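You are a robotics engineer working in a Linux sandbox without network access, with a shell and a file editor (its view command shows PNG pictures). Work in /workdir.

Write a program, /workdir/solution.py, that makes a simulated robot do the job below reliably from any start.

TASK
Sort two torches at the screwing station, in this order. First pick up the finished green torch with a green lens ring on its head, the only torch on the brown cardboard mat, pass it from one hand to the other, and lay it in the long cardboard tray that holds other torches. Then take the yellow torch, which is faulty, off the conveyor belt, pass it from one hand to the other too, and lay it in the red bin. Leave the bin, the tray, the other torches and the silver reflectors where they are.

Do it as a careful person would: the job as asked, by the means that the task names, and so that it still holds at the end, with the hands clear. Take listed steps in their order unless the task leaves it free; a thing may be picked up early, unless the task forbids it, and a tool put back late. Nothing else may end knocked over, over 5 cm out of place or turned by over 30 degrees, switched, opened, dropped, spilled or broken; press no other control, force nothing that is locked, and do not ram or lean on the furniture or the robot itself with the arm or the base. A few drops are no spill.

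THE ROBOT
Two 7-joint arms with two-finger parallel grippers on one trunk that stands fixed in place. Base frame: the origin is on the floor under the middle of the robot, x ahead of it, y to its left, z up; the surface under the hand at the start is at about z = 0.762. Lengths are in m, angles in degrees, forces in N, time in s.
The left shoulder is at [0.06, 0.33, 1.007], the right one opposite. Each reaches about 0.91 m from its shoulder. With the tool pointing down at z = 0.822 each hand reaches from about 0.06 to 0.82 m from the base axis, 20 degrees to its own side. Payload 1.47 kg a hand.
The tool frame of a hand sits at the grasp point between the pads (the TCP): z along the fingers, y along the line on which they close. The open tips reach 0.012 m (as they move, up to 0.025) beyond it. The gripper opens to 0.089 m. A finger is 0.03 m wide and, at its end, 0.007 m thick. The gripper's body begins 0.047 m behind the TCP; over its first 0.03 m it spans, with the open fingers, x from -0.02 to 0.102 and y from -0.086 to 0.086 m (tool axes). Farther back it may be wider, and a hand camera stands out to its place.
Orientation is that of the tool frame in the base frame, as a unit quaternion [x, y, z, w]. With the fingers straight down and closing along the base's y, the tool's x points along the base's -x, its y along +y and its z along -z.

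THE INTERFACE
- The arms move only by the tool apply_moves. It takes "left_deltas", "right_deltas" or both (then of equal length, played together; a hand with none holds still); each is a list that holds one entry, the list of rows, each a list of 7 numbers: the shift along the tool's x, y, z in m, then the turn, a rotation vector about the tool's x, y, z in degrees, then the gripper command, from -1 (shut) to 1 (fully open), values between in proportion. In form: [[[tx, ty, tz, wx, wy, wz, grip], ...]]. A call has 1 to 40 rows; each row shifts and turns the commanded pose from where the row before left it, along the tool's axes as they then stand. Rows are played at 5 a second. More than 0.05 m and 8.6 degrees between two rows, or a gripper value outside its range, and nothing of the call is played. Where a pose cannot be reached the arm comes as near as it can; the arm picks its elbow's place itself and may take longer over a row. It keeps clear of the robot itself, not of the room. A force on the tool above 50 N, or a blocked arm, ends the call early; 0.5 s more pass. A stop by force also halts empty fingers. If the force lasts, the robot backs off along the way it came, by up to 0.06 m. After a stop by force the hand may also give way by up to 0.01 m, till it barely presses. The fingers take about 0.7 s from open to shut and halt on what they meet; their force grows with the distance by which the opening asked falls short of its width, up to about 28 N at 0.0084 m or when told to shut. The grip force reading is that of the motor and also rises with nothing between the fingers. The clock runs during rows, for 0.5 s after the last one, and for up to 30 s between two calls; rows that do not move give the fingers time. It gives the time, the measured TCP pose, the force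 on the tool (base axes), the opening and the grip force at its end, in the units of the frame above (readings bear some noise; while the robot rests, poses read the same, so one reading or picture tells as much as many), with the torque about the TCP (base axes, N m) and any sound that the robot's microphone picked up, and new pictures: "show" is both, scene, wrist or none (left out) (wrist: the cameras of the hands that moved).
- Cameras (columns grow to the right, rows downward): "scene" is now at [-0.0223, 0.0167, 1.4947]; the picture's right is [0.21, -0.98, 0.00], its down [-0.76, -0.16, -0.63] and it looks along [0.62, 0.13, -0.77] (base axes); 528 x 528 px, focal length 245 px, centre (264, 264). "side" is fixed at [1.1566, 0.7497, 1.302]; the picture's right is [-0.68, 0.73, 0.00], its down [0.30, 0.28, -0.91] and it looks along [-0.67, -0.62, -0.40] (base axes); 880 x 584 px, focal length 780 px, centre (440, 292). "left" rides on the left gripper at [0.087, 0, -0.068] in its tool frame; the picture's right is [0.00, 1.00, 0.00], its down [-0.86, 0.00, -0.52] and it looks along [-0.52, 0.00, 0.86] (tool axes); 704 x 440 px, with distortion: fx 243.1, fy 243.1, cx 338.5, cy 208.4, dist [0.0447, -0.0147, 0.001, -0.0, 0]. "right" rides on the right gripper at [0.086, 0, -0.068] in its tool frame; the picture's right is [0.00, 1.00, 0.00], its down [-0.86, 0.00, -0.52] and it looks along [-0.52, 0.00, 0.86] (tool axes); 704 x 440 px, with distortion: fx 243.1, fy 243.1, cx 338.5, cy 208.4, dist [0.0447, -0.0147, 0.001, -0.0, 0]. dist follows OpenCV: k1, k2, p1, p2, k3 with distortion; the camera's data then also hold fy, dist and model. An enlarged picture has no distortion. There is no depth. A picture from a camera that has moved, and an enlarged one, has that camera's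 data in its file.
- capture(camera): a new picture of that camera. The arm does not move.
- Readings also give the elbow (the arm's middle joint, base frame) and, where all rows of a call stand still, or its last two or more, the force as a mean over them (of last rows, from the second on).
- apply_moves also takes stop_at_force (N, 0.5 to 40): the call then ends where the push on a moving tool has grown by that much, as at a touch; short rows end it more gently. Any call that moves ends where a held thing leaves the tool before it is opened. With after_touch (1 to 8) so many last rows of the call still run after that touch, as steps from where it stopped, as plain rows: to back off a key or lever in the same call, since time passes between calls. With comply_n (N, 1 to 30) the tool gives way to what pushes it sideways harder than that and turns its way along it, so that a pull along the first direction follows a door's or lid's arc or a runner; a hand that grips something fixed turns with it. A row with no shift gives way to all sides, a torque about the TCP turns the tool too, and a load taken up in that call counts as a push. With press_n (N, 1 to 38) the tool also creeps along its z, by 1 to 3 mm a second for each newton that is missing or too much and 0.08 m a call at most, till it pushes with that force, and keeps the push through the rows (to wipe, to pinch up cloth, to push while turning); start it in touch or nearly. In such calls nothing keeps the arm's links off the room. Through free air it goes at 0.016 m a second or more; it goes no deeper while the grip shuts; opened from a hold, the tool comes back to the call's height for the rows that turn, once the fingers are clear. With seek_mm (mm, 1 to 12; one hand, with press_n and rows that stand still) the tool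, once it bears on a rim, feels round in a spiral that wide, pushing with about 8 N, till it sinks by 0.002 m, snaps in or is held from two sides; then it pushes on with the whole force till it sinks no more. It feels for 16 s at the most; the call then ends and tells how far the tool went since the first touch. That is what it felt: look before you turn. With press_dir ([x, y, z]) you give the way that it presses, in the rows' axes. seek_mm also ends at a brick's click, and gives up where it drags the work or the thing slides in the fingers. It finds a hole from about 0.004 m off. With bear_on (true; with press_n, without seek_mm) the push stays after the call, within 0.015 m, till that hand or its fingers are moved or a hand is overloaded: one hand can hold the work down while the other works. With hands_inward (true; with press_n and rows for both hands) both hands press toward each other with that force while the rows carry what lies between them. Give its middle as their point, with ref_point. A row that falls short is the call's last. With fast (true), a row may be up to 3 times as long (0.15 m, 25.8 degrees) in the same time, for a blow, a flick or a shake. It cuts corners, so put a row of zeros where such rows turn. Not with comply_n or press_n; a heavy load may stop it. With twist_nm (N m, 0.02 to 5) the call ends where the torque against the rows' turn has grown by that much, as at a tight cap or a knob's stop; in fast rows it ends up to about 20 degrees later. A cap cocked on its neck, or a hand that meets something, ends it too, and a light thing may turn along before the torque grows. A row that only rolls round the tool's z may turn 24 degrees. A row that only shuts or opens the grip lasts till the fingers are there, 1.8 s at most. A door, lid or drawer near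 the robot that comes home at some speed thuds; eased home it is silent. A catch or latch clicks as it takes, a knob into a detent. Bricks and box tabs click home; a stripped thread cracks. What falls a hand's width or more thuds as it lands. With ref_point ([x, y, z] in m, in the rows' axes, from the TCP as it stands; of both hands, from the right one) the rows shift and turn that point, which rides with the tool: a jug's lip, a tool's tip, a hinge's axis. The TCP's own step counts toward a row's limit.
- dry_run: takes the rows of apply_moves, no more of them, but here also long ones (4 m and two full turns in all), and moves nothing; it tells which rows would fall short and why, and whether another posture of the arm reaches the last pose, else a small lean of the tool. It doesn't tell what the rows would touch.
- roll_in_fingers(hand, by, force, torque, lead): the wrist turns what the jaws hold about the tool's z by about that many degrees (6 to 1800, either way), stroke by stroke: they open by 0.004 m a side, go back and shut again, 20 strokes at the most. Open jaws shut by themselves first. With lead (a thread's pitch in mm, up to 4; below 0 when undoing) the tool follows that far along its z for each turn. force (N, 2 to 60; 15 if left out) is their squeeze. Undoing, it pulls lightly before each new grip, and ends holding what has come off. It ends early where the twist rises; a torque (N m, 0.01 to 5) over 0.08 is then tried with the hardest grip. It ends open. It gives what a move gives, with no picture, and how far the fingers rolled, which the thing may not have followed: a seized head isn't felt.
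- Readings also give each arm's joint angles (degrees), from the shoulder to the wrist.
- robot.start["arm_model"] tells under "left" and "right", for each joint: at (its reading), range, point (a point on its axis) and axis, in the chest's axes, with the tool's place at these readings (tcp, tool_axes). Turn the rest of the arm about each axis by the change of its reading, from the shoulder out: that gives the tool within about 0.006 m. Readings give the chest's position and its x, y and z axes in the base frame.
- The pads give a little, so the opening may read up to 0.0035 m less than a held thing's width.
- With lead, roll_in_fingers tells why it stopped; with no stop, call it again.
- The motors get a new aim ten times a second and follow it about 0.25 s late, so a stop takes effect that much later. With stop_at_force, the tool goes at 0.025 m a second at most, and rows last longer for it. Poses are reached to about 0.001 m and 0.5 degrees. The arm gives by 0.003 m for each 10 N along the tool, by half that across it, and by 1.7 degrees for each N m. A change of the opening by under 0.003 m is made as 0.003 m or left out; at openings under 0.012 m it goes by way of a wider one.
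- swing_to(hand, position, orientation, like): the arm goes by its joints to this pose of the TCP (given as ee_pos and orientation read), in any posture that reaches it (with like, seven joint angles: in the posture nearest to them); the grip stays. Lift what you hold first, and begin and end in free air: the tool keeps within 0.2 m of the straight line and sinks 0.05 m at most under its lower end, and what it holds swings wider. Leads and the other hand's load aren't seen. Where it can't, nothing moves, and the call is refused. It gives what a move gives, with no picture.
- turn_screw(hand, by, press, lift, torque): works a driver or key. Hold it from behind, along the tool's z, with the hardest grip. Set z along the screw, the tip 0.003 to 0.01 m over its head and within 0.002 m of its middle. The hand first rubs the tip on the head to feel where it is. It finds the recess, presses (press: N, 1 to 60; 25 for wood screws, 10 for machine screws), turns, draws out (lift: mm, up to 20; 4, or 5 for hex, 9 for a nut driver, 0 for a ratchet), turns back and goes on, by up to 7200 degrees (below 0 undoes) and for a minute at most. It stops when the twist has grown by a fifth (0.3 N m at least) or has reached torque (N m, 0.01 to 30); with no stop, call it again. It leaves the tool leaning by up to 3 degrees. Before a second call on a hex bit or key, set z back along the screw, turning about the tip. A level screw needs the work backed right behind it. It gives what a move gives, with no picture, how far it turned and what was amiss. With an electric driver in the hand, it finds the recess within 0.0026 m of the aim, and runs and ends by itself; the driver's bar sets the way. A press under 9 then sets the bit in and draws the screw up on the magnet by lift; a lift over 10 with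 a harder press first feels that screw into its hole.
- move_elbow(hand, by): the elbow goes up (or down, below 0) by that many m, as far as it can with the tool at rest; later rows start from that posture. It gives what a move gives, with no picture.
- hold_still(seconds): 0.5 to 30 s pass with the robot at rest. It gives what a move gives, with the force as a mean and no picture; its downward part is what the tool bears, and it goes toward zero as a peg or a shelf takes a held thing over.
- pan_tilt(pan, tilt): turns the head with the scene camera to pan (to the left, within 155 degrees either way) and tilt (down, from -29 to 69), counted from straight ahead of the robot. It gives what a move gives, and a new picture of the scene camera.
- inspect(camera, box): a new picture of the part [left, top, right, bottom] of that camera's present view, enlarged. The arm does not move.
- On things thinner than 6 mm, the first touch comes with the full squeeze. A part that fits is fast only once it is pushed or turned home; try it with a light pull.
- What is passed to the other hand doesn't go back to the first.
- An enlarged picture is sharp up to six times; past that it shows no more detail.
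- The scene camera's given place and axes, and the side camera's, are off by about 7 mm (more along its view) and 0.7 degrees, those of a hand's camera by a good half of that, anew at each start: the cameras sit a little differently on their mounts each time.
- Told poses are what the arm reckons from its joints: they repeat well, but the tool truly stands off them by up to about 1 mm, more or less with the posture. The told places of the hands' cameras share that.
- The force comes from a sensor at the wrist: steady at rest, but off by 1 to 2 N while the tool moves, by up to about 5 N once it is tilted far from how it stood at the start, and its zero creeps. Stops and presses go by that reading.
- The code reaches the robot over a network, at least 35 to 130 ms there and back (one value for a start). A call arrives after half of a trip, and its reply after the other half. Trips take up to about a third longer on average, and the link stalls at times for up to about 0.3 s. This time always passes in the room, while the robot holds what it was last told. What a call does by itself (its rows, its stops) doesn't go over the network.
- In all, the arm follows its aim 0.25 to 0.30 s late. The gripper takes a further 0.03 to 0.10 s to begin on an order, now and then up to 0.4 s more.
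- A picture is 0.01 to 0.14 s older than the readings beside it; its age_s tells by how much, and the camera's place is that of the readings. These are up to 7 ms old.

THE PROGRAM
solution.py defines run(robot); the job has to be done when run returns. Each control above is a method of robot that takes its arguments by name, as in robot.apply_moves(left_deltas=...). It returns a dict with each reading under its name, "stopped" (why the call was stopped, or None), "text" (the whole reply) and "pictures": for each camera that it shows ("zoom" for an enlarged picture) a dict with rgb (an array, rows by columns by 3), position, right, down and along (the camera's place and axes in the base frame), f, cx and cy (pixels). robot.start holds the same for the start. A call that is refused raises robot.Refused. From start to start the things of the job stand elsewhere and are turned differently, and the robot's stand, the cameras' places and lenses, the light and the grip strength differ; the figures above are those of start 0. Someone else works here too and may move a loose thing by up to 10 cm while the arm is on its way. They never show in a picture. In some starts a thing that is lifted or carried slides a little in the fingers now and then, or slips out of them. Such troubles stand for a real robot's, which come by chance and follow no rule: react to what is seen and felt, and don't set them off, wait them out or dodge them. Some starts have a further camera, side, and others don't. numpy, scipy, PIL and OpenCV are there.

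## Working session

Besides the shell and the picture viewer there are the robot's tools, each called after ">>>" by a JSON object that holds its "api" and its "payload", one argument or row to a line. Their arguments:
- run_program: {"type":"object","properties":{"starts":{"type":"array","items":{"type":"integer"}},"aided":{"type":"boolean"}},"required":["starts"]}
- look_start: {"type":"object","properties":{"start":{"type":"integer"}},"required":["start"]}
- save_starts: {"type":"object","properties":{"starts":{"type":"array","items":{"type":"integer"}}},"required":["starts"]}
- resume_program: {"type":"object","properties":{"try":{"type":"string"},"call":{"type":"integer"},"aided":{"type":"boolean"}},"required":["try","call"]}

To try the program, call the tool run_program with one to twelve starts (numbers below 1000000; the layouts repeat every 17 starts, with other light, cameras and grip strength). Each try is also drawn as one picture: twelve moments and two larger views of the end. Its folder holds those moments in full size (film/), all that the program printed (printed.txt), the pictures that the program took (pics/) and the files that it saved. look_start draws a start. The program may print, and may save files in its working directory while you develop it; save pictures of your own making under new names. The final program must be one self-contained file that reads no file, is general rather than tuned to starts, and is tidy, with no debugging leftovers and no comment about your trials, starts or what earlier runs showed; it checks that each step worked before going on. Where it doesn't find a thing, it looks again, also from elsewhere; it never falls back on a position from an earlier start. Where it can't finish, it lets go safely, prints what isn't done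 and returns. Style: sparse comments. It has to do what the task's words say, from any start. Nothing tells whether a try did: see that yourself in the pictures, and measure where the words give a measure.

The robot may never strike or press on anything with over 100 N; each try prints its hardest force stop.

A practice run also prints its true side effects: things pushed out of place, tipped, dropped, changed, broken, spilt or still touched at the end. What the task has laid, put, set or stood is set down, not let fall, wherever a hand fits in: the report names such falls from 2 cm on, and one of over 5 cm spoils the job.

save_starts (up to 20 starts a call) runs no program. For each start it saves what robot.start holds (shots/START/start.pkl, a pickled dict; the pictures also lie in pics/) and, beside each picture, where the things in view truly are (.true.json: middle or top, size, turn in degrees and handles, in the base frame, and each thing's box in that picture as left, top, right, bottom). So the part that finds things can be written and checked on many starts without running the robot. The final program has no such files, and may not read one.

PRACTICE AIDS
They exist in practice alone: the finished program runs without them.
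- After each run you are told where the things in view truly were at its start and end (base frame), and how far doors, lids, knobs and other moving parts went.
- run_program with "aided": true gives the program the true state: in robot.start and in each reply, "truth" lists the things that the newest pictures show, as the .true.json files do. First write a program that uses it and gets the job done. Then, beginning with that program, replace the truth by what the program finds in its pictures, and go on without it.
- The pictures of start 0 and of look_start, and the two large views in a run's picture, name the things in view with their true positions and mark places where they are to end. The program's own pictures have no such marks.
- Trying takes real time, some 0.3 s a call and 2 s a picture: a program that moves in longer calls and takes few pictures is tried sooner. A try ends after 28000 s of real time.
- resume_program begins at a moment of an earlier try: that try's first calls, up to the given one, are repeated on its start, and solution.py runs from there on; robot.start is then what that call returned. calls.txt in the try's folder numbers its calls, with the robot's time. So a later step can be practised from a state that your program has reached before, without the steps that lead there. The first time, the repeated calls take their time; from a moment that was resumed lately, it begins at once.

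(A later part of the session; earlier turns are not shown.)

>>> {"api": "run_program", "payload": {
  "starts": [4,12,14,15,3],
  "aided": true
}}

```text
start 4: the program ran to its end; ended at 294 s after 211 calls; force stops 0; side effects: none; picture: runs/014_start4/film.png
truly, at the start (base frame, m): green-ringed torch middle [0.474, -0.035, 0.785], turned -90.0 degrees; cardboard tray top [0.448, 0.249, 0.766], turned -89.0 degrees; unscrewed torch middle [0.827, 0.056, 0.781], turned -83.0 degrees; red reject bin top [0.412, -0.15, 0.765], turned 94.0 degrees; reject bin middle [0.412, -0.15, 0.792], turned 94.0 degrees; screwdriver bit middle [0.393, -0.315, 0.781], turned to -0.0 degrees (shut 0.0, open 360.0); cardboard tray middle [0.448, 0.249, 0.795], turned -89.0 degrees; fitted reflector middle [0.541, -0.035, 0.788], turned -90.0 degrees; lens ring middle [0.554, -0.035, 0.793], turned -90.0 degrees; screw feeder middle [0.558, -0.358, 0.832], turned -94.0 degrees; screwed torch middle [0.436, 0.302, 0.787], turned 92.0 degrees; feeder power switch middle [0.621, -0.407, 0.904], turned to 12.0 degrees (shut -12.0, open 12.0); reflector middle [0.538, 0.3, 0.796], turned 17.0 degrees; screwed torch middle [0.459, 0.366, 0.787], turned 92.0 degrees; reflector middle [0.663, -0.208, 0.771], turned -68.0 degrees; reflector middle [0.538, 0.339, 0.8], turned -32.0 degrees
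truly, at the end (base frame, m): green-ringed torch middle [0.452, 0.158, 0.791], turned -77.0 degrees; cardboard tray top [0.448, 0.249, 0.766], turned -89.0 degrees; unscrewed torch middle [0.412, -0.176, 0.789], turned 78.0 degrees; red reject bin top [0.411, -0.176, 0.765], turned 77.0 degrees; torch switch middle [0.433, -0.181, 0.809], slid to -0.0 (shut 0.0, open 0.005); torch plug slider middle [0.351, -0.163, 0.795], slid to 0.0 (shut 0.0, open 0.016); reject bin middle [0.411, -0.176, 0.792], turned 77.0 degrees; cardboard tray middle [0.448, 0.249, 0.795], turned -89.0 degrees; screwed torch middle [0.436, 0.302, 0.787], turned 92.0 degrees; fitted reflector middle [0.519, 0.159, 0.791], turned -21.0 degrees; lens ring middle [0.533, 0.161, 0.795], turned -77.0 degrees; screwdriver bit middle [0.393, -0.315, 0.781], turned to -0.0 degrees (shut 0.0, open 360.0); reflector middle [0.538, 0.3, 0.797], turned 17.0 degrees; screw middle [0.569, -0.38, 0.84], turned -133.0 degrees; screwed torch middle [0.459, 0.366, 0.787], turned 92.0 degrees; screw feeder middle [0.558, -0.358, 0.832], turned -94.0 degrees
truly, parts that move: screwdriver bit turns from 0 (shut) to 360 (open) degrees: -0 at the start, -0 to -0 on the way, -0 at the end; feeder power switch turns from -12 (shut) to 12 (open) degrees: 12 at the start, 12 to 12 on the way, 12 at the end; green-ringed torch plug slider slides from 0 (shut) to 16 (open) mm: 0 at the start, 0 to 0 on the way, 0 at the end; green-ringed torch switch slides from 0 (shut) to 5 (open) mm: 0 at the start, 0 to 0 on the way, -0 at the end; screwdriver lever turns from 0 (shut) to 4 (open) degrees: -0 at the start, -0 to -0 on the way, -0 at the end; direction switch slides from 0 (shut) to 6 (open) mm: 0 at the start,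 0 to 0 on the way, 0 at the end; torch plug slider slides from 0 (shut) to 16 (open) mm: 0 at the start, 0 to 0 on the way, 0 at the end; torch switch slides from 0 (shut) to 5 (open) mm: -0 at the start, -0 to -0 on the way, -0 at the end
  FAULT drop green ('hover', 'travel') left [ 0.528 -0.016  0.99 ]
  TRUTH moved reject bin [0.412, -0.15, 0.792] 94.0 [0.408, -0.161, 0.792] 88.0
The green torch slipped out of the left hand; looking for it.
    find green torch True [ 0.493 -0.082  0.789] yaw -15 err [1. 0. 2.] 10.9 share 0.82 90
    find green torch True [ 0.492 -0.084  0.79 ] yaw -14 err [ 0. -2.  3.] 12.4 share 0.95 87
    draw_clear
  TRUTH moved reject bin [0.409, -0.167, 0.792] 87.0 [0.408, -0.174, 0.792] 83.0
    draw_clear
    draw_clear
    draw_clear
    draw_clear
    draw_clear
    draw_clear
    find green torch True [0.452 0.159 0.793] yaw 1 err [0. 1. 2.] -11.8 share 0.95 88
  FAULT drop yellow ('hand_over', 'go') left [0.775 0.051 0.95 ]
The yellow torch slipped out of the left hand; looking for it.
    find yellow torch True [0.623 0.014 0.79 ] yaw 9 err [ 1. -0.  7.] 0.3 share 1.00 81
scenario 4 unused [] calls 211 pics 56 t 294.0

start 12: the program ran to its end; ended at 157 s after 108 calls; force stops 0; side effects: none; picture: runs/014_start12/film.png
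truly, at the start (base frame, m): green-ringed torch middle [0.424, -0.035, 0.785], turned -90.0 degrees; cardboard tray top [0.398, 0.249, 0.766], turned -89.0 degrees; unscrewed torch middle [0.777, 0.056, 0.781], turned -83.0 degrees; red reject bin top [0.414, -0.158, 0.765], turned 86.0 degrees; reject bin middle [0.414, -0.158, 0.792], turned 86.0 degrees; fitted reflector middle [0.491, -0.035, 0.788], turned -90.0 degrees; lens ring middle [0.504, -0.035, 0.793], turned -90.0 degrees; screw feeder middle [0.508, -0.358, 0.832], turned -94.0 degrees; screwdriver bit middle [0.343, -0.315, 0.781], turned to -0.0 degrees (shut 0.0, open 360.0); cardboard tray middle [0.398, 0.249, 0.795], turned -89.0 degrees; reflector middle [0.488, 0.3, 0.796], turned 17.0 degrees; reflector middle [0.613, -0.208, 0.771], turned -68.0 degrees; feeder power switch middle [0.571, -0.407, 0.904], turned to 12.0 degrees (shut -12.0, open 12.0); screwed torch middle [0.386, 0.302, 0.787], turned 92.0 degrees; reflector middle [0.488, 0.339, 0.8], turned -32.0 degrees; reflector middle [0.56, 0.254, 0.773], turned 50.0 degrees
truly, at the end (base frame, m): green-ringed torch middle [0.4, 0.159, 0.789], turned 91.0 degrees; cardboard tray top [0.398, 0.249, 0.766], turned -89.0 degrees; unscrewed torch middle [0.416, -0.157, 0.789], turned 85.0 degrees; red reject bin top [0.414, -0.158, 0.765], turned 86.0 degrees; green-ringed torch switch middle [0.422, 0.16, 0.81], slid to -0.0 (shut 0.0, open 0.005); torch switch middle [0.438, -0.159, 0.809], slid to -0.0 (shut 0.0, open 0.005); lens ring middle [0.481, 0.161, 0.796], turned 91.0 degrees; fitted reflector middle [0.467, 0.163, 0.792], turned 87.0 degrees; torch plug slider middle [0.353, -0.152, 0.795], slid to 0.0 (shut 0.0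, open 0.016); reflector middle [0.488, 0.3, 0.797], turned 17.0 degrees; cardboard tray middle [0.398, 0.249, 0.795], turned -89.0 degrees; green-ringed torch plug slider middle [0.337, 0.158, 0.795], slid to 0.0 (shut 0.0, open 0.016); screwed torch middle [0.386, 0.302, 0.787], turned 92.0 degrees; feeder power switch middle [0.571, -0.407, 0.904], turned to 12.0 degrees (shut -12.0, open 12.0); reject bin middle [0.414, -0.158, 0.792], turned 86.0 degrees; screw middle [0.519, -0.38, 0.84], turned -133.0 degrees
truly, parts that move: screwdriver bit turns from 0 (shut) to 360 (open) degrees: -0 at the start, -0 to -0 on the way, -0 at the end; feeder power switch turns from -12 (shut) to 12 (open) degrees: 12 at the start, 12 to 12 on the way, 12 at the end; green-ringed torch plug slider slides from 0 (shut) to 16 (open) mm: 0 at the start, 0 to 0 on the way, 0 at the end; green-ringed torch switch slides from 0 (shut) to 5 (open) mm: -0 at the start, -0 to -0 on the way, -0 at the end; screwdriver lever turns from 0 (shut) to 4 (open) degrees: -0 at the start, -0 to -0 on the way, -0 at the end; torch plug slider slides from 0 (shut) to 16 (open) mm: 0 at the start, 0 to 0 on the way, 0 at the end; torch switch slides from 0 (shut) to 5 (open) mm: 0 at the start, 0 to 0 on the way, -0 at the end
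  FAULT drop green ('pick', 'rise') right [ 0.379 -0.035  0.794]
The green torch slipped out of the right hand; looking for it.
  FAULT drop yellow ('pick', 'rise') left [0.728 0.051 0.791]
The yellow torch slipped out of the left hand; looking for it.
scenario 12 unused [] calls 108 pics 41 t 157.0

start 14: the program ran to its end; ended at 158 s after 112 calls; force stops 0; side effects: none; picture: runs/014_start14/film.png
truly, at the start (base frame, m): green-ringed torch middle [0.474, -0.085, 0.785], turned -90.0 degrees; cardboard tray top [0.448, 0.199, 0.766], turned -89.0 degrees; unscrewed torch middle [0.827, 0.006, 0.781], turned -83.0 degrees; red reject bin top [0.466, -0.232, 0.765], turned 106.0 degrees; cardboard tray middle [0.448, 0.199, 0.795], turned -89.0 degrees; screwed torch middle [0.436, 0.252, 0.787], turned 92.0 degrees; reflector middle [0.538, 0.25, 0.796], turned 17.0 degrees; reject bin middle [0.466, -0.232, 0.792], turned 106.0 degrees; reflector middle [0.538, 0.289, 0.8], turned -32.0 degrees; screwed torch middle [0.459, 0.316, 0.787], turned 92.0 degrees; reflector middle [0.538, 0.371, 0.823], turned -15.0 degrees; screwed torch middle [0.441, 0.366, 0.787], turned -89.0 degrees; fitted reflector middle [0.541, -0.085, 0.788], turned -90.0 degrees; lens ring middle [0.554, -0.085, 0.793], turned -90.0 degrees; reflector middle [0.61, 0.204, 0.773], turned 50.0 degrees; screwdriver bit middle [0.393, -0.365, 0.781], turned to -0.0 degrees (shut 0.0, open 360.0)
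truly, at the end (base frame, m): green-ringed torch middle [0.451, 0.107, 0.789], turned 92.0 degrees; cardboard tray top [0.448, 0.199, 0.766], turned -89.0 degrees; unscrewed torch middle [0.467, -0.231, 0.789], turned 106.0 degrees; red reject bin top [0.466, -0.232, 0.765], turned 106.0 degrees; torch switch middle [0.489, -0.225, 0.809], slid to -0.0 (shut 0.0, open 0.005); torch plug slider middle [0.407, -0.249, 0.795], slid to 0.0 (shut 0.0, open 0.016); screwed torch middle [0.436, 0.252, 0.787], turned 92.0 degrees; green-ringed torch switch middle [0.473, 0.108, 0.81], slid to -0.0 (shut 0.0, open 0.005); reject bin middle [0.466, -0.232, 0.792], turned 106.0 degrees; cardboard tray middle [0.448, 0.199, 0.795], turned -89.0 degrees; reflector middle [0.538, 0.25, 0.797], turned 17.0 degrees; green-ringed torch plug slider middle [0.388, 0.105, 0.795], slid to 0.0 (shut 0.0, open 0.016); screwed torch middle [0.459, 0.316, 0.787], turned 92.0 degrees; reflector middle [0.538, 0.289, 0.8], turned -32.0 degrees; reflector middle [0.538, 0.371, 0.823], turned -15.0 degrees; fitted reflector middle [0.518, 0.11, 0.791], turned 86.0 degrees
truly, parts that move: screwdriver bit turns from 0 (shut) to 360 (open) degrees: -0 at the start, -0 to -0 on the way, -0 at the end; green-ringed torch plug slider slides from 0 (shut) to 16 (open) mm: 0 at the start, 0 to 0 on the way, 0 at the end; green-ringed torch switch slides from 0 (shut) to 5 (open) mm: -0 at the start, -0 to -0 on the way, -0 at the end; screwdriver lever turns from 0 (shut) to 4 (open) degrees: -0 at the start, -0 to -0 on the way, -0 at the end; direction switch slides from 0 (shut) to 6 (open) mm: 0 at the start, 0 to 0 on the way, 0 at the end; torch plug slider slides from 0 (shut) to 16 (open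) mm: 0 at the start, 0 to 0 on the way, 0 at the end; torch switch slides from 0 (shut) to 5 (open) mm: 0 at the start, 0 to 0 on the way, -0 at the end
  FAULT drop green ('pick', 'rise') right [ 0.428 -0.084  0.796]
The green torch slipped out of the right hand; looking for it.
  FAULT drop yellow ('hand_over', 'go') left [ 0.774 -0.     0.95 ]
The yellow torch slipped out of the left hand; looking for it.
    find yellow torch True [ 0.454 -0.072  0.791] yaw 3 err [-1. -1.  6.] -0.3 share 1.00 79
scenario 14 unused [] calls 112 pics 41 t 158.4

start 15: the program ran to its end; ended at 171 s after 129 calls; force stops 0; side effects: none; picture: runs/014_start15/film.png
truly, at the start (base frame, m): green-ringed torch middle [0.474, -0.085, 0.785], turned -90.0 degrees; cardboard tray top [0.448, 0.199, 0.766], turned -89.0 degrees; unscrewed torch middle [0.827, 0.006, 0.781], turned -83.0 degrees; red reject bin top [0.419, -0.243, 0.765], turned -98.0 degrees; reject bin middle [0.419, -0.243, 0.792], turned -98.0 degrees; fitted reflector middle [0.541, -0.085, 0.788], turned -90.0 degrees; lens ring middle [0.554, -0.085, 0.793], turned -90.0 degrees; screwdriver bit middle [0.393, -0.365, 0.781], turned to -0.0 degrees (shut 0.0, open 360.0); cardboard tray middle [0.448, 0.199, 0.795], turned -89.0 degrees; screw feeder middle [0.558, -0.408, 0.832], turned -94.0 degrees; screwed torch middle [0.436, 0.252, 0.787], turned 92.0 degrees; reflector middle [0.663, -0.258, 0.771], turned -68.0 degrees; feeder power switch middle [0.621, -0.457, 0.904], turned to 12.0 degrees (shut -12.0, open 12.0); reflector middle [0.538, 0.25, 0.796], turned 17.0 degrees; screwed torch middle [0.459, 0.316, 0.787], turned 92.0 degrees; reflector middle [0.538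, 0.289, 0.8], turned -32.0 degrees
truly, at the end (base frame, m): green-ringed torch middle [0.45, 0.108, 0.789], turned 91.0 degrees; cardboard tray top [0.448, 0.199, 0.766], turned -88.0 degrees; unscrewed torch middle [0.421, -0.243, 0.789], turned -98.0 degrees; red reject bin top [0.419, -0.243, 0.765], turned -98.0 degrees; screwed torch middle [0.436, 0.252, 0.787], turned 92.0 degrees; green-ringed torch switch middle [0.472, 0.109, 0.81], slid to -0.0 (shut 0.0, open 0.005); reject bin middle [0.419, -0.243, 0.792], turned -98.0 degrees; cardboard tray middle [0.448, 0.199, 0.795], turned -88.0 degrees; reflector middle [0.537, 0.249, 0.795], turned 22.0 degrees; green-ringed torch plug slider middle [0.387, 0.107, 0.795], slid to 0.0 (shut 0.0, open 0.016); screwed torch middle [0.459, 0.316, 0.787], turned 92.0 degrees; reflector middle [0.538, 0.289, 0.799], turned -34.0 degrees; reflector middle [0.538, 0.371, 0.822], turned -21.0 degrees; fitted reflector middle [0.517, 0.11, 0.792], turned 85.0 degrees; lens ring middle [0.53, 0.109, 0.796], turned 91.0 degrees; screwed torch middle [0.442, 0.366, 0.787], turned -88.0 degrees
truly, parts that move: screwdriver bit turns from 0 (shut) to 360 (open) degrees: -0 at the start, -0 to -0 on the way, -0 at the end; feeder power switch turns from -12 (shut) to 12 (open) degrees: 12 at the start, 12 to 12 on the way, 12 at the end; green-ringed torch plug slider slides from 0 (shut) to 16 (open) mm: 0 at the start, 0 to 0 on the way, 0 at the end; green-ringed torch switch slides from 0 (shut) to 5 (open) mm: 0 at the start, 0 to 0 on the way, -0 at the end; screwdriver lever turns from 0 (shut) to 4 (open) degrees: -0 at the start, -0 to -0 on the way, -0 at the end; torch plug slider slides from 0 (shut) to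 16 (open) mm: 0 at the start, 0 to 0 on the way, 0 at the end; torch switch slides from 0 (shut) to 5 (open) mm: 0 at the start, 0 to 0 on the way, 0 at the end
  FAULT drop green ('hover', 'travel') left [ 0.527 -0.062  0.989]
The green torch slipped out of the left hand; looking for it.
  FAULT drop yellow ('hover', 'travel') right [ 0.522 -0.129  0.99 ]
The yellow torch slipped out of the right hand; looking for it.
    find yellow torch True [ 0.504 -0.047  0.787] yaw -4 err [-1.  1.  2.] -0.7 share 1.00 88
    draw_clear
scenario 15 unused [] calls 129 pics 44 t 170.8

start 3: the program ran to its end; ended at 172 s after 122 calls; force stops 0; side effects: none; picture: runs/014_start3/film.png
truly, at the start (base frame, m): green-ringed torch middle [0.424, -0.085, 0.785], turned -90.0 degrees; cardboard tray top [0.398, 0.199, 0.766], turned -89.0 degrees; unscrewed torch middle [0.777, 0.006, 0.781], turned -83.0 degrees; red reject bin top [0.35, -0.259, 0.765], turned 91.0 degrees; reject bin middle [0.35, -0.259, 0.792], turned 91.0 degrees; cardboard tray middle [0.398, 0.199, 0.795], turned -89.0 degrees; reflector middle [0.488, 0.25, 0.796], turned 17.0 degrees; screwed torch middle [0.386, 0.252, 0.787], turned 92.0 degrees; screwdriver bit middle [0.343, -0.365, 0.781], turned to -0.0 degrees (shut 0.0, open 360.0); reflector middle [0.488, 0.289, 0.8], turned -32.0 degrees; reflector middle [0.56, 0.204, 0.773], turned 50.0 degrees; screw feeder middle [0.508, -0.408, 0.832], turned -94.0 degrees; fitted reflector middle [0.491, -0.085, 0.788], turned -90.0 degrees; feeder power switch middle [0.571, -0.457, 0.904], turned to 12.0 degrees (shut -12.0, open 12.0); lens ring middle [0.504, -0.085, 0.793], turned -90.0 degrees; screwed torch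 middle [0.409, 0.316, 0.787], turned 92.0 degrees
truly, at the end (base frame, m): green-ringed torch middle [0.401, 0.111, 0.791], turned -100.0 degrees; cardboard tray top [0.398, 0.199, 0.766], turned -89.0 degrees; unscrewed torch middle [0.35, -0.259, 0.789], turned 90.0 degrees; red reject bin top [0.35, -0.259, 0.765], turned 91.0 degrees; reflector middle [0.488, 0.25, 0.797], turned 17.0 degrees; screwed torch middle [0.386, 0.252, 0.787], turned 92.0 degrees; reflector middle [0.488, 0.289, 0.8], turned -32.0 degrees; cardboard tray middle [0.398, 0.199, 0.795], turned -89.0 degrees; reflector middle [0.488, 0.371, 0.823], turned -15.0 degrees; screwed torch middle [0.409, 0.316, 0.787], turned 92.0 degrees; torch plug slider middle [0.411, -0.258, 0.772], slid to 0.0 (shut 0.0, open 0.016); reject bin middle [0.35, -0.259, 0.792], turned 91.0 degrees; green-ringed torch switch middle [0.377, 0.093, 0.797], slid to 0.0005 (shut 0.0, open 0.005); green-ringed torch plug slider middle [0.463, 0.1, 0.791], slid to 0.0 (shut 0.0, open 0.016); fitted reflector middle [0.334, 0.113, 0.792], turned -110.0 degrees; lens ring middle [0.32, 0.111, 0.795], turned -100.0 degrees
truly, parts that move: screwdriver bit turns from 0 (shut) to 360 (open) degrees: -0 at the start, -0 to -0 on the way, -0 at the end; feeder power switch turns from -12 (shut) to 12 (open) degrees: 12 at the start, 12 to 12 on the way, 12 at the end; green-ringed torch plug slider slides from 0 (shut) to 16 (open) mm: 0 at the start, 0 to 0 on the way, 0 at the end; green-ringed torch switch slides from 0 (shut) to 5 (open) mm: 0 at the start, 0 to 0.5 on the way, 0.5 at the end; screwdriver lever turns from 0 (shut) to 4 (open) degrees: -0 at the start, -0 to -0 on the way, -0 at the end; torch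 plug slider slides from 0 (shut) to 16 (open) mm: 0 at the start, 0 to 0 on the way, 0 at the end; torch switch slides from 0 (shut) to 5 (open) mm: 0 at the start, 0 to 0 on the way, -0 at the end
  FAULT drop green ('hand_over', 'go') right [ 0.441 -0.085  0.99 ]
The green torch slipped out of the right hand; looking for it.
    find green torch True [ 0.589 -0.059  0.798] yaw -167 err [-2.  2. 13.] 19.6 share 0.99 89
  FAULT drop yellow ('hand_over', 'go') left [ 0.44  -0.084  0.989]
The yellow torch slipped out of the left hand; looking for it.
    find yellow torch True [ 0.563 -0.045  0.784] yaw 178 err [1. 0. 1.] 0.6 share 1.00 90
  POSTURE 98 left [-46.  94.  82. 138. -35.  -5.  27.] [0.3001, 0.504, 0.9792]
  POSTURE 101 left [-46.  94.  82. 138. -35.  -5.  27.] [0.3001, 0.5039, 0.9798]
  POSTURE 107 left [-46.  94.  82. 138. -35.  -5.  27.] [0.3001, 0.5039, 0.9798]
scenario 3 unused [] calls 122 pics 47 t 172.1
```

```bash
cd /workdir; ls dev runs | head -80; cat dev/build.sh; wc -l dev/p*.py
```

```text
dev:
bak
bak2
build.sh
common.py
e1.py
e2.py
faults.py
kin.py
lib0.py
mont.py
p1_geom.py
p2_vision.py
p3_calib.py
p4_find.py
p5_arms.py
p6_job.py
scen.py
shapefit.py
t_a.py
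t_b.py
t_c.py
t_cal.py
t_d.py
t_e.py
t_err.py
t_f.py
t_find.py
t_g.py
t_h.py
t_hold.py
t_room.py
t_size.py
t_tray.py
t_tray2.py
t_tray3.py
t_tray4.py
wrap.py

runs:
002_start0
003_start1
003_start2
003_start3
003_start4
003_start5
003_start6
005_start16
005_start7
005_start8
006_start1009
006_start2030
006_start3051
006_start4072
006_start5093
006_start6114
006_start7135
006_start8156
007_start1
007_start10
007_start16
007_start9
008_start123456
008_start20011
008_start31415
008_start44444
008_start57001
008_start68213
008_start79999
008_start90210
009_start0
009_start2
009_start3
009_start4
009_start5
009_start6
010_start5
011_start2
011_start3
011_start5
#!/bin/bash
cd /workdir/dev
python3 - "$1" <<'P'
import sys,pickle
s='\n\n\n'.join(open(f'{n}.py').read().strip('\n') for n in ('p1_geom','p2_vision','p3_calib','p4_find','p5_arms','p6_job'))+'\n'
if sys.argv[1] in('dev','fault'): s+=open('wrap.py').read()
if sys.argv[1]=='fault':
    P={}
    for i in range(17):
        d=pickle.load(open(f'../shots/{i}/start.pkl','rb')); P[i]=list(d['left_ee_pos'])+list(d['right_ee_pos'])
    s+='\n_PRINTS='+repr(P)+'\n'+open('scen.py').read()+open('faults.py').read()
open('/workdir/solution.py','w').write(s)
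compile(s,'s','exec'); print(s.count('\n'),'lines')
P
  154 dev/p1_geom.py
  193 dev/p2_vision.py
   36 dev/p3_calib.py
  293 dev/p4_find.py
  179 dev/p5_arms.py
  377 dev/p6_job.py
 1232 total
```

```bash
cd /workdir; cat dev/p1_geom.py dev/p2_vision.py dev/p3_calib.py
```

```text
"""Sort two torches: the green one into the tray, the yellow one into the red bin.

Each torch is picked up near its tail, offered sideways to the other hand, which
takes it by the middle from the opposite face, and lowered until it touches.
Things are found by fitting their outlines in the hand cameras' pictures.
"""
from functools import cached_property
from itertools import product

import cv2
import numpy as np
from scipy.spatial.transform import Rotation

UP = np.array([0.0, 0.0, 1.0])
BENCH = 0.762
FLOOR = BENCH + 0.003                # inner floor of the tray and of the bin
TAIL = -0.084                        # the torch's x runs from tail to head, 0 at its middle
REST_HEIGHT = 0.023                  # of the torch's middle when it lies on a flat surface
REST_PITCH = 4.8                     # its wide head then lifts that end
LYING = BENCH + REST_HEIGHT
TAIL_GRIPS = (-0.045, -0.06, -0.03, 0.015)       # places along the torch, the best first
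MIDDLE_GRIPS = (0.008, -0.015, -0.04)
STANDING_LEAN = 40                   # of the tool, for a torch that stands on its head
PAD = 0.012                          # the pads close on a torch this far beyond the TCP
MAX_OPENING, TAKE_OPENING, GRASP_OPENING, NARROW_OPENING = 0.089, 0.07, 0.06, 0.052
TRAVEL_HEIGHT, OFFER_HEIGHT = 0.95, 0.99
WORK_AREA = np.array([0.35, 0.0]), 0.6           # middle and radius of what the arms can reach


def unit(v):
    return np.asarray(v, float) / np.linalg.norm(v)


def turn(axis, degrees):
    return Rotation.from_rotvec(unit(axis) * np.radians(degrees)).as_matrix()


def heading(yaw):
    return np.array([np.cos(np.radians(yaw)), np.sin(np.radians(yaw)), 0.0])


def bearing(v):
    return np.degrees(np.arctan2(v[1], v[0]))


def wrap(angle, period=360.0):
    return (angle + period / 2) % period - period / 2


def frame(z, x):
    z = unit(z)
    x = unit(x - z * np.dot(x, z))
    return np.column_stack([x, np.cross(z, x), z])


class Pose:
    def __init__(self, p, R):
        self.p, self.R = np.array(p, float), np.array(R, float)

    def __mul__(self, other):
        return Pose(self(other.p), self.R @ other.R)

    def __call__(self, points):
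        return np.asarray(points, float) @ self.R.T + self.p

    def inverse(self):
        return Pose(-self.R.T @ self.p, self.R.T)

    def shifted(self, by):
        return Pose(self.p + by, self.R)

    def nudged(self, step):
        """Shift and rotation vector along the pose's own axes."""
        return self * Pose(step[:3], Rotation.from_rotvec(step[3:]).as_matrix())

    def offset_to(self, other):
        rel = self.inverse() * other
        return np.r_[rel.p, Rotation.from_matrix(rel.R).as_rotvec()]

    def gap(self, other):
        """Distance and angle to another pose."""
        offset = self.offset_to(other)
        return np.linalg.norm(offset[:3]), np.degrees(np.linalg.norm(offset[3:]))

    @property
    def yaw(self):
        return bearing(self.R[:, 0])


ORIGIN = Pose(np.zeros(3), np.eye(3))


def level(x, y, z, yaw, pitch=0.0):
    return Pose([x, y, z], turn(UP, yaw) @ turn([0, 1, 0], -pitch))


def standing(torch_pose):
    return torch_pose.R[2, 0] < -0.9


def downward(p, yaw=0.0, lean=0.0):
    """Tool pointing down, camera toward yaw, fingertips leaning that way."""
    return Pose(p, turn(UP, yaw) @ turn([0, 1, 0], -lean) @ np.diag([1.0, -1.0, -1.0]))


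def sideways(p, toward, lean):
    """Tool level, pointing to the left (+1) or right (-1), camera ahead."""
    return Pose(p, turn([1, 0, 0], 90 * toward) @ downward(p, 0, lean).R)


def rounded(a, b, r, n=7):
    t = np.linspace(0, np.pi / 2, n)
    quarter = np.column_stack([a - r + r * np.cos(t), b - r + r * np.sin(t)])
    return np.vstack([quarter * s for s in ((1, 1), (-1, 1), (-1, -1), (1, -1))])


def loft(sections, axis):
    return np.vstack([np.insert(rounded(a, b, r), axis, at, axis=1) for at, a, b, r in sections])


def torch_shape(ringed, on_side=False):
    """Convex pieces of a torch."""
    body = [(TAIL, 0.0175, 0.0122, 0.007)]
    body += [(s, 0.0205, 0.0153, 0.009) for s in (TAIL + 0.004, -0.04, 0.0, 0.04)]
    head = [(0.036, 0.0208, 0.016, 0.011), (0.044, 0.0235, 0.022, 0.021)]
    head += [(s, r, r, r) for s, r in ((0.052, 0.026), (0.060, 0.0275), (0.084, 0.0275))]
    ring = [(s, 0.03, 0.03, 0.03) for s in (0.074, 0.0875)]
    order = [0, 2, 1] if on_side else [0, 1, 2]
    return [loft(part, 0)[:, order] for part in ([body, head, ring] if ringed else [body, head])]


def block(x, ys, zs):
    return np.array([[i, j, k] for i in (-x, x) for j in ys for k in zs])


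def finger_root(opening):
    """Tool z of the fingers' joints, which swing forward as the gripper closes."""
    return 0.055 * np.sqrt(1 - min((opening / 2 - 0.009) / 0.055, 1) ** 2) - 0.091


def gripper_shape(opening, margin=0.0):
    """Convex pieces of the fingers, their links and the palm, in the tool frame."""
    y, z, m = opening / 2, finger_root(opening), margin
    pad = np.vstack([block(0.015 + m, (y - m, y + 0.007 + m), (z + 0.061 + m,)),
                     block(0.015 + m, (y - m, y + 0.013 + m), (z + 0.020,))])
    heel = np.vstack([block(0.015 + m, (y - m, y + 0.018 + m), (z + 0.020 + m,)),
                      block(0.015 + m, (y + 0.005 - m, y + 0.033 + m), (z - 0.003,))])
    link = np.vstack([block(0.015 + m, (y + 0.005 - m, y + 0.033 + m), (z + m,)),
                      block(0.015 + m, (0.02, y + 0.042 + m), (z - 0.03,))])
    palm = np.vstack([block(0.02 + m, (-0.045, 0.045), (-0.047 + m,)),
                      block(0.034 + m, (-0.055, 0.055), (-0.055, -0.075))])
    return [part * s for part in (pad, heel, link) for s in ([1, 1, 1], [1, -1, 1])] + [palm]


class View:
    """An undistorted picture with its camera; `hidden` marks what cannot be judged."""

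    def __init__(self, picture):
        self.K = np.array([[picture["f"], 0, picture["cx"]],
                           [0, picture.get("fy", picture["f"]), picture["cy"]], [0, 0, 1.0]])
        axes = np.column_stack([picture[k] for k in ("right", "down", "along")])
        self.camera = Pose(picture["position"], Rotation.from_matrix(axes).as_matrix())
        dist = np.array(picture.get("dist", np.zeros(5)), float)
        rgb = np.ascontiguousarray(picture["rgb"])
        self.rgb = cv2.undistort(rgb, self.K, dist).astype(np.float32)
        seen = cv2.undistort(np.full(rgb.shape[:2], 255, np.uint8), self.K, dist)
        self.hidden = (seen < 250).astype(np.float32)

    def project(self, points):
        local = self.camera.inverse()(points)
        depth = local[..., 2]
        pixels = (local / np.maximum(depth, 1e-3)[..., None]) @ self.K.T
        return pixels[..., :2], depth

    def sample(self, image, pixels, outside=0.0):
        grid = np.clip(pixels, -1e4, 1e4).astype(np.float32)
        flat = grid.ndim == 2
        values = cv2.remap(image, grid[None] if flat else grid, None, cv2.INTER_LINEAR,
                           borderMode=cv2.BORDER_CONSTANT, borderValue=outside)
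        return values[0] if flat else values

    def at_height(self, points, z):
        """Where the lines of sight through the points reach this height."""
        rays = np.subtract(points, self.camera.p)
        return self.camera.p + rays * (z - self.camera.p[2]) / rays[..., 2:]

    def shows(self, points):
        return self.sample(self.hidden, self.project(points)[0], 1.0) < 0.3

    def mean(self, colour, points, if_hidden=None):
        seen = self.shows(points)
        if seen.mean() < 0.2:
            return if_hidden
        return self.sample(getattr(self, colour), self.project(points)[0])[seen].mean()

    def hide(self, shape, pose, grow=0):
        mask = np.zeros(self.hidden.shape, np.uint8)
        for piece in shape:
            pixels, depth = self.project(pose(piece))
            if (depth > 0.01).sum() >= 3:
                hull = cv2.convexHull(np.round(pixels[depth > 0.01]).astype(np.int32))
                cv2.fillConvexPoly(mask, hull, 1)
        self.hidden = np.maximum(self.hidden, cv2.dilate(mask, np.ones((2 * grow + 1,) * 2)))

    @cached_property
    def plastic(self):
        """How far each pixel has the torches' bright green or yellow."""
        r, g, b = cv2.split(self.rgb)
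        return ramp((g - b) / (g + 100), 0.22, 0.42) * ramp(g / (r + 1), 0.55, 0.68)

    @cached_property
    def casing(self):
        """Plastic, with the dark panels and grey switches in it filled in."""
        r, g, b = cv2.split(self.rgb)
        grey = 1 - ramp((np.maximum(r, g) - b) / (np.maximum(r, g) + 25), 0.1, 0.22)
        enclosed = cv2.morphologyEx(self.plastic, cv2.MORPH_CLOSE, np.ones((35, 35)))
        return np.maximum(self.plastic, np.minimum(enclosed, cv2.dilate(grey, np.ones((3, 3)))))

    @cached_property
    def yellow(self):
        return self.plastic * ramp(self.rgb[..., 0] / (self.rgb[..., 1] + 1), 0.7, 0.9)

    @cached_property
    def red(self):
        r, g, b = cv2.split(self.rgb)
        return ramp((r - g) / (r + 25), 0.28, 0.46) * ramp((b + 8) / (g + 8), 0.6, 0.8)

    @cached_property
    def warm(self):
        """Cardboard or torch, as against bench, belt, floor and bin."""
        r, _, b = cv2.split(cv2.GaussianBlur(self.rgb, (0, 0), 0.8))
        return np.maximum(ramp((r - b) / (r + 25), 0.1, 0.25) * (1 - self.red), self.plastic)

    @cached_property
    def card(self):
        return self.warm * (1 - self.plastic)


def ramp(x, low, high):
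    return np.clip((x - low) / (high - low), 0, 1).astype(np.float32)


def outline(shape, pose, view, spacing=4.0):
    """Points of the shape on its outline in the view, and their outward normals there."""
    hulls = []
    for piece in shape:
        pixels, depth = view.project(pose(piece))
        ahead = depth > 0.015
        if ahead.sum() >= 3:
            order = cv2.convexHull(pixels[ahead].astype(np.float32), returnPoints=False).ravel()
            hulls.append((piece[ahead][order], pixels[ahead][order]))
    points, normals = [np.empty((0, 3))], [np.empty((0, 2))]
    for i, (corners, pixels) in enumerate(hulls):
        edges = np.roll(pixels, -1, axis=0) - pixels
        lengths = np.linalg.norm(edges, axis=1) + 1e-9
        ends = np.cumsum(lengths)
        at = np.arange(0, ends[-1], max(spacing, ends[-1] / 400))
        k = np.searchsorted(ends, at)
        share = 1 - (ends[k] - at) / lengths[k]
        mine = corners[k] + (np.roll(corners, -1, axis=0) - corners)[k] * share[:, None]
        outward = edges[k][:, ::-1] * [1, -1] / lengths[k, None]
        keep = np.ones(len(mine), bool)
        spots = view.project(pose(mine))[0] + outward
        for j, (_, other) in enumerate(hulls):
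            if j != i:
                sides = (np.roll(other, -1, axis=0) - other)[:, ::-1] * [1, -1]
                keep &= (spots @ sides.T - (other * sides).sum(1)).max(1) > 0
        points.append(mine[keep])
        normals.append(outward[keep])
    return np.vstack(points), np.vstack(normals)


class Solid:
    """A thing whose outline is the edge of a coloured patch."""

    def __init__(self, shape, colour):
        self.shape, self.colour = shape, colour

    def contour(self, pose, view):
        return outline(self.shape, pose, view)

    def edges(self, view, lines):
        v = view.sample(getattr(view, self.colour), lines)
        return (v[:, :-4] + v[:, 1:-3] - v[:, 3:-1] - v[:, 4:]) / 2


def match_edges(model, pose, view, reach):
    """For each visible contour point, the offset to the best edge along its normal."""
    points, normals = model.contour(pose, view)
    pixels, depth = view.project(pose(points))
    if len(points):
        near = pixels[:, None] + normals[:, None] * np.array([-3.0, 0.0, 3.0])[:, None]
        visible = (depth > 0.015) & (view.sample(view.hidden, near, 1.0).max(1) < 0.3)
        points, normals, pixels, depth = (a[visible] for a in (points, normals, pixels, depth))
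    if not len(points):
        return points, normals, np.empty(0), np.empty(0), np.empty(0)
    limit = np.clip(reach * view.K[0, 0] / depth, 2.5, 60)
    steps = np.arange(-int(limit.max()) - 3, int(limit.max()) + 4.0)
    lines = pixels[:, None] + normals[:, None] * steps[:, None]
    strength = model.edges(view, lines) * (view.sample(view.hidden, lines[:, 2:-2], 1.0) < 0.3)
    steps = steps[2:-2]
    ratio = np.abs(steps) / limit[:, None]
    best = np.argmax(strength * np.where(ratio <= 1, 1 - 0.3 * ratio, 0), axis=1)
    window = np.abs(steps - steps[best][:, None]) <= 2
    mass = np.maximum(strength, 0) ** 2 * window + 1e-9 * window
    offsets = (mass * steps).sum(1) / mass.sum(1)
    found = (strength[np.arange(len(best)), best] > 0.35) & (np.abs(offsets) <= limit)
    return points, normals, offsets, found, limit


def track(model, pose, views, spread, reaches=(0.016, 0.016, 0.010, 0.006, 0.004, 0.003)):
    """Fit the pose to the views. `spread` is how far it may give along and about its axes.

    Returns the pose, the share of the visible contour that lies on an edge, and the count.
    """
    start = pose
    stiffness = 1 / np.r_[spread[:3], np.radians(spread[3:])]
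    for reach in reaches:
        J, wanted, limits = [], [], []
        for view in views:
            points, normals, offsets, found, limit = match_edges(model, pose, view, reach)
            if not found.any():
                continue
            points, normals = points[found], normals[found]
            here = view.project(pose(points))[0]
            moved = [view.project(pose.nudged(d)(points))[0] - here for d in np.eye(6) * 1e-5]
            J.append(np.column_stack([(m * normals).sum(1) / 1e-5 for m in moved]))
            wanted.append(offsets[found])
            limits.append(limit[found])
        if not J:
            return pose, 0.0, 0
        J, wanted, limits = np.vstack(J), np.concatenate(wanted), np.concatenate(limits)
        step, pull = np.zeros(6), -start.offset_to(pose) * stiffness
        for tolerance in (2.0, 0.7, 0.4, 0.25):
            scale = np.maximum(tolerance * limits, 0.8)
            weight = 0.35 / np.sqrt(1 + ((wanted - J @ step) / scale) ** 2)
            step = np.linalg.lstsq(np.vstack([J * weight[:, None], np.diag(stiffness)]),
                                   np.r_[wanted * weight, pull], rcond=None)[0]
        pose = pose.nudged(step)
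    return (pose, *support(model, pose, views))


def support(model, pose, views, reach=0.0025):
    found = np.concatenate([match_edges(model, pose, view, reach)[3] for view in views])
    return (found.mean() if len(found) else 0.0), len(found)


class Fingers:
    """The dark ends of the fingers, given in the frame that `to_tool` leads from."""

    def __init__(self, opening, to_tool):
        y, tip = opening / 2, finger_root(opening) + 0.061
        end = np.vstack([block(0.0145, (y,), (tip - 0.001, tip - 0.038)),
                         block(0.016, (y + 0.002, y + 0.006), (tip,)),
                         block(0.016, (y + 0.002, y + 0.008), (tip - 0.038,))])
        self.shape = [to_tool.inverse()(end * side) for side in ([1, 1, 1], [1, -1, 1])]
        self.to_tool, self.limit = to_tool, tip - 0.032

    def contour(self, pose, view):
        points, normals = outline(self.shape, pose, view, 2.0)
        keep = self.to_tool(points)[:, 2] > self.limit
        return points[keep], normals[keep]

    def edges(self, view, lines):
        v = view.sample(view.rgb, lines).max(axis=2)
        inside, outside = (v[:, :-4] + v[:, 1:-3]) / 2, (v[:, 3:-1] + v[:, 4:]) / 2
        return np.tanh((outside - inside) / 35) * (1 - ramp(v[:, :-4], 70, 100))


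def mount_error(pictures, tool, opening):
    """A hand camera's true pose relative to its told one, from where it sees its own fingers."""
    views = [View(picture) for picture in pictures]
    fingers = Fingers(opening, tool.inverse() * views[-1].camera)
    for view in views:
        view.camera = ORIGIN
    fits = [track(fingers, ORIGIN.shifted([dx, dy, 0]), views, [0.01] * 3 + [0.05, 0.05, 0.3],
                  (0.006, 0.005, 0.003, 0.002, 0.001, 0.001))[0]
            for dx, dy in product((-0.004, 0, 0.004), repeat=2)]
    share, pose = max(((support(fingers, fit, views, 0.001)[0], fit) for fit in fits),
                      key=lambda pair: pair[0])
    return pose.inverse() if share > 0.4 and np.linalg.norm(pose.p) < 0.016 else ORIGIN
```

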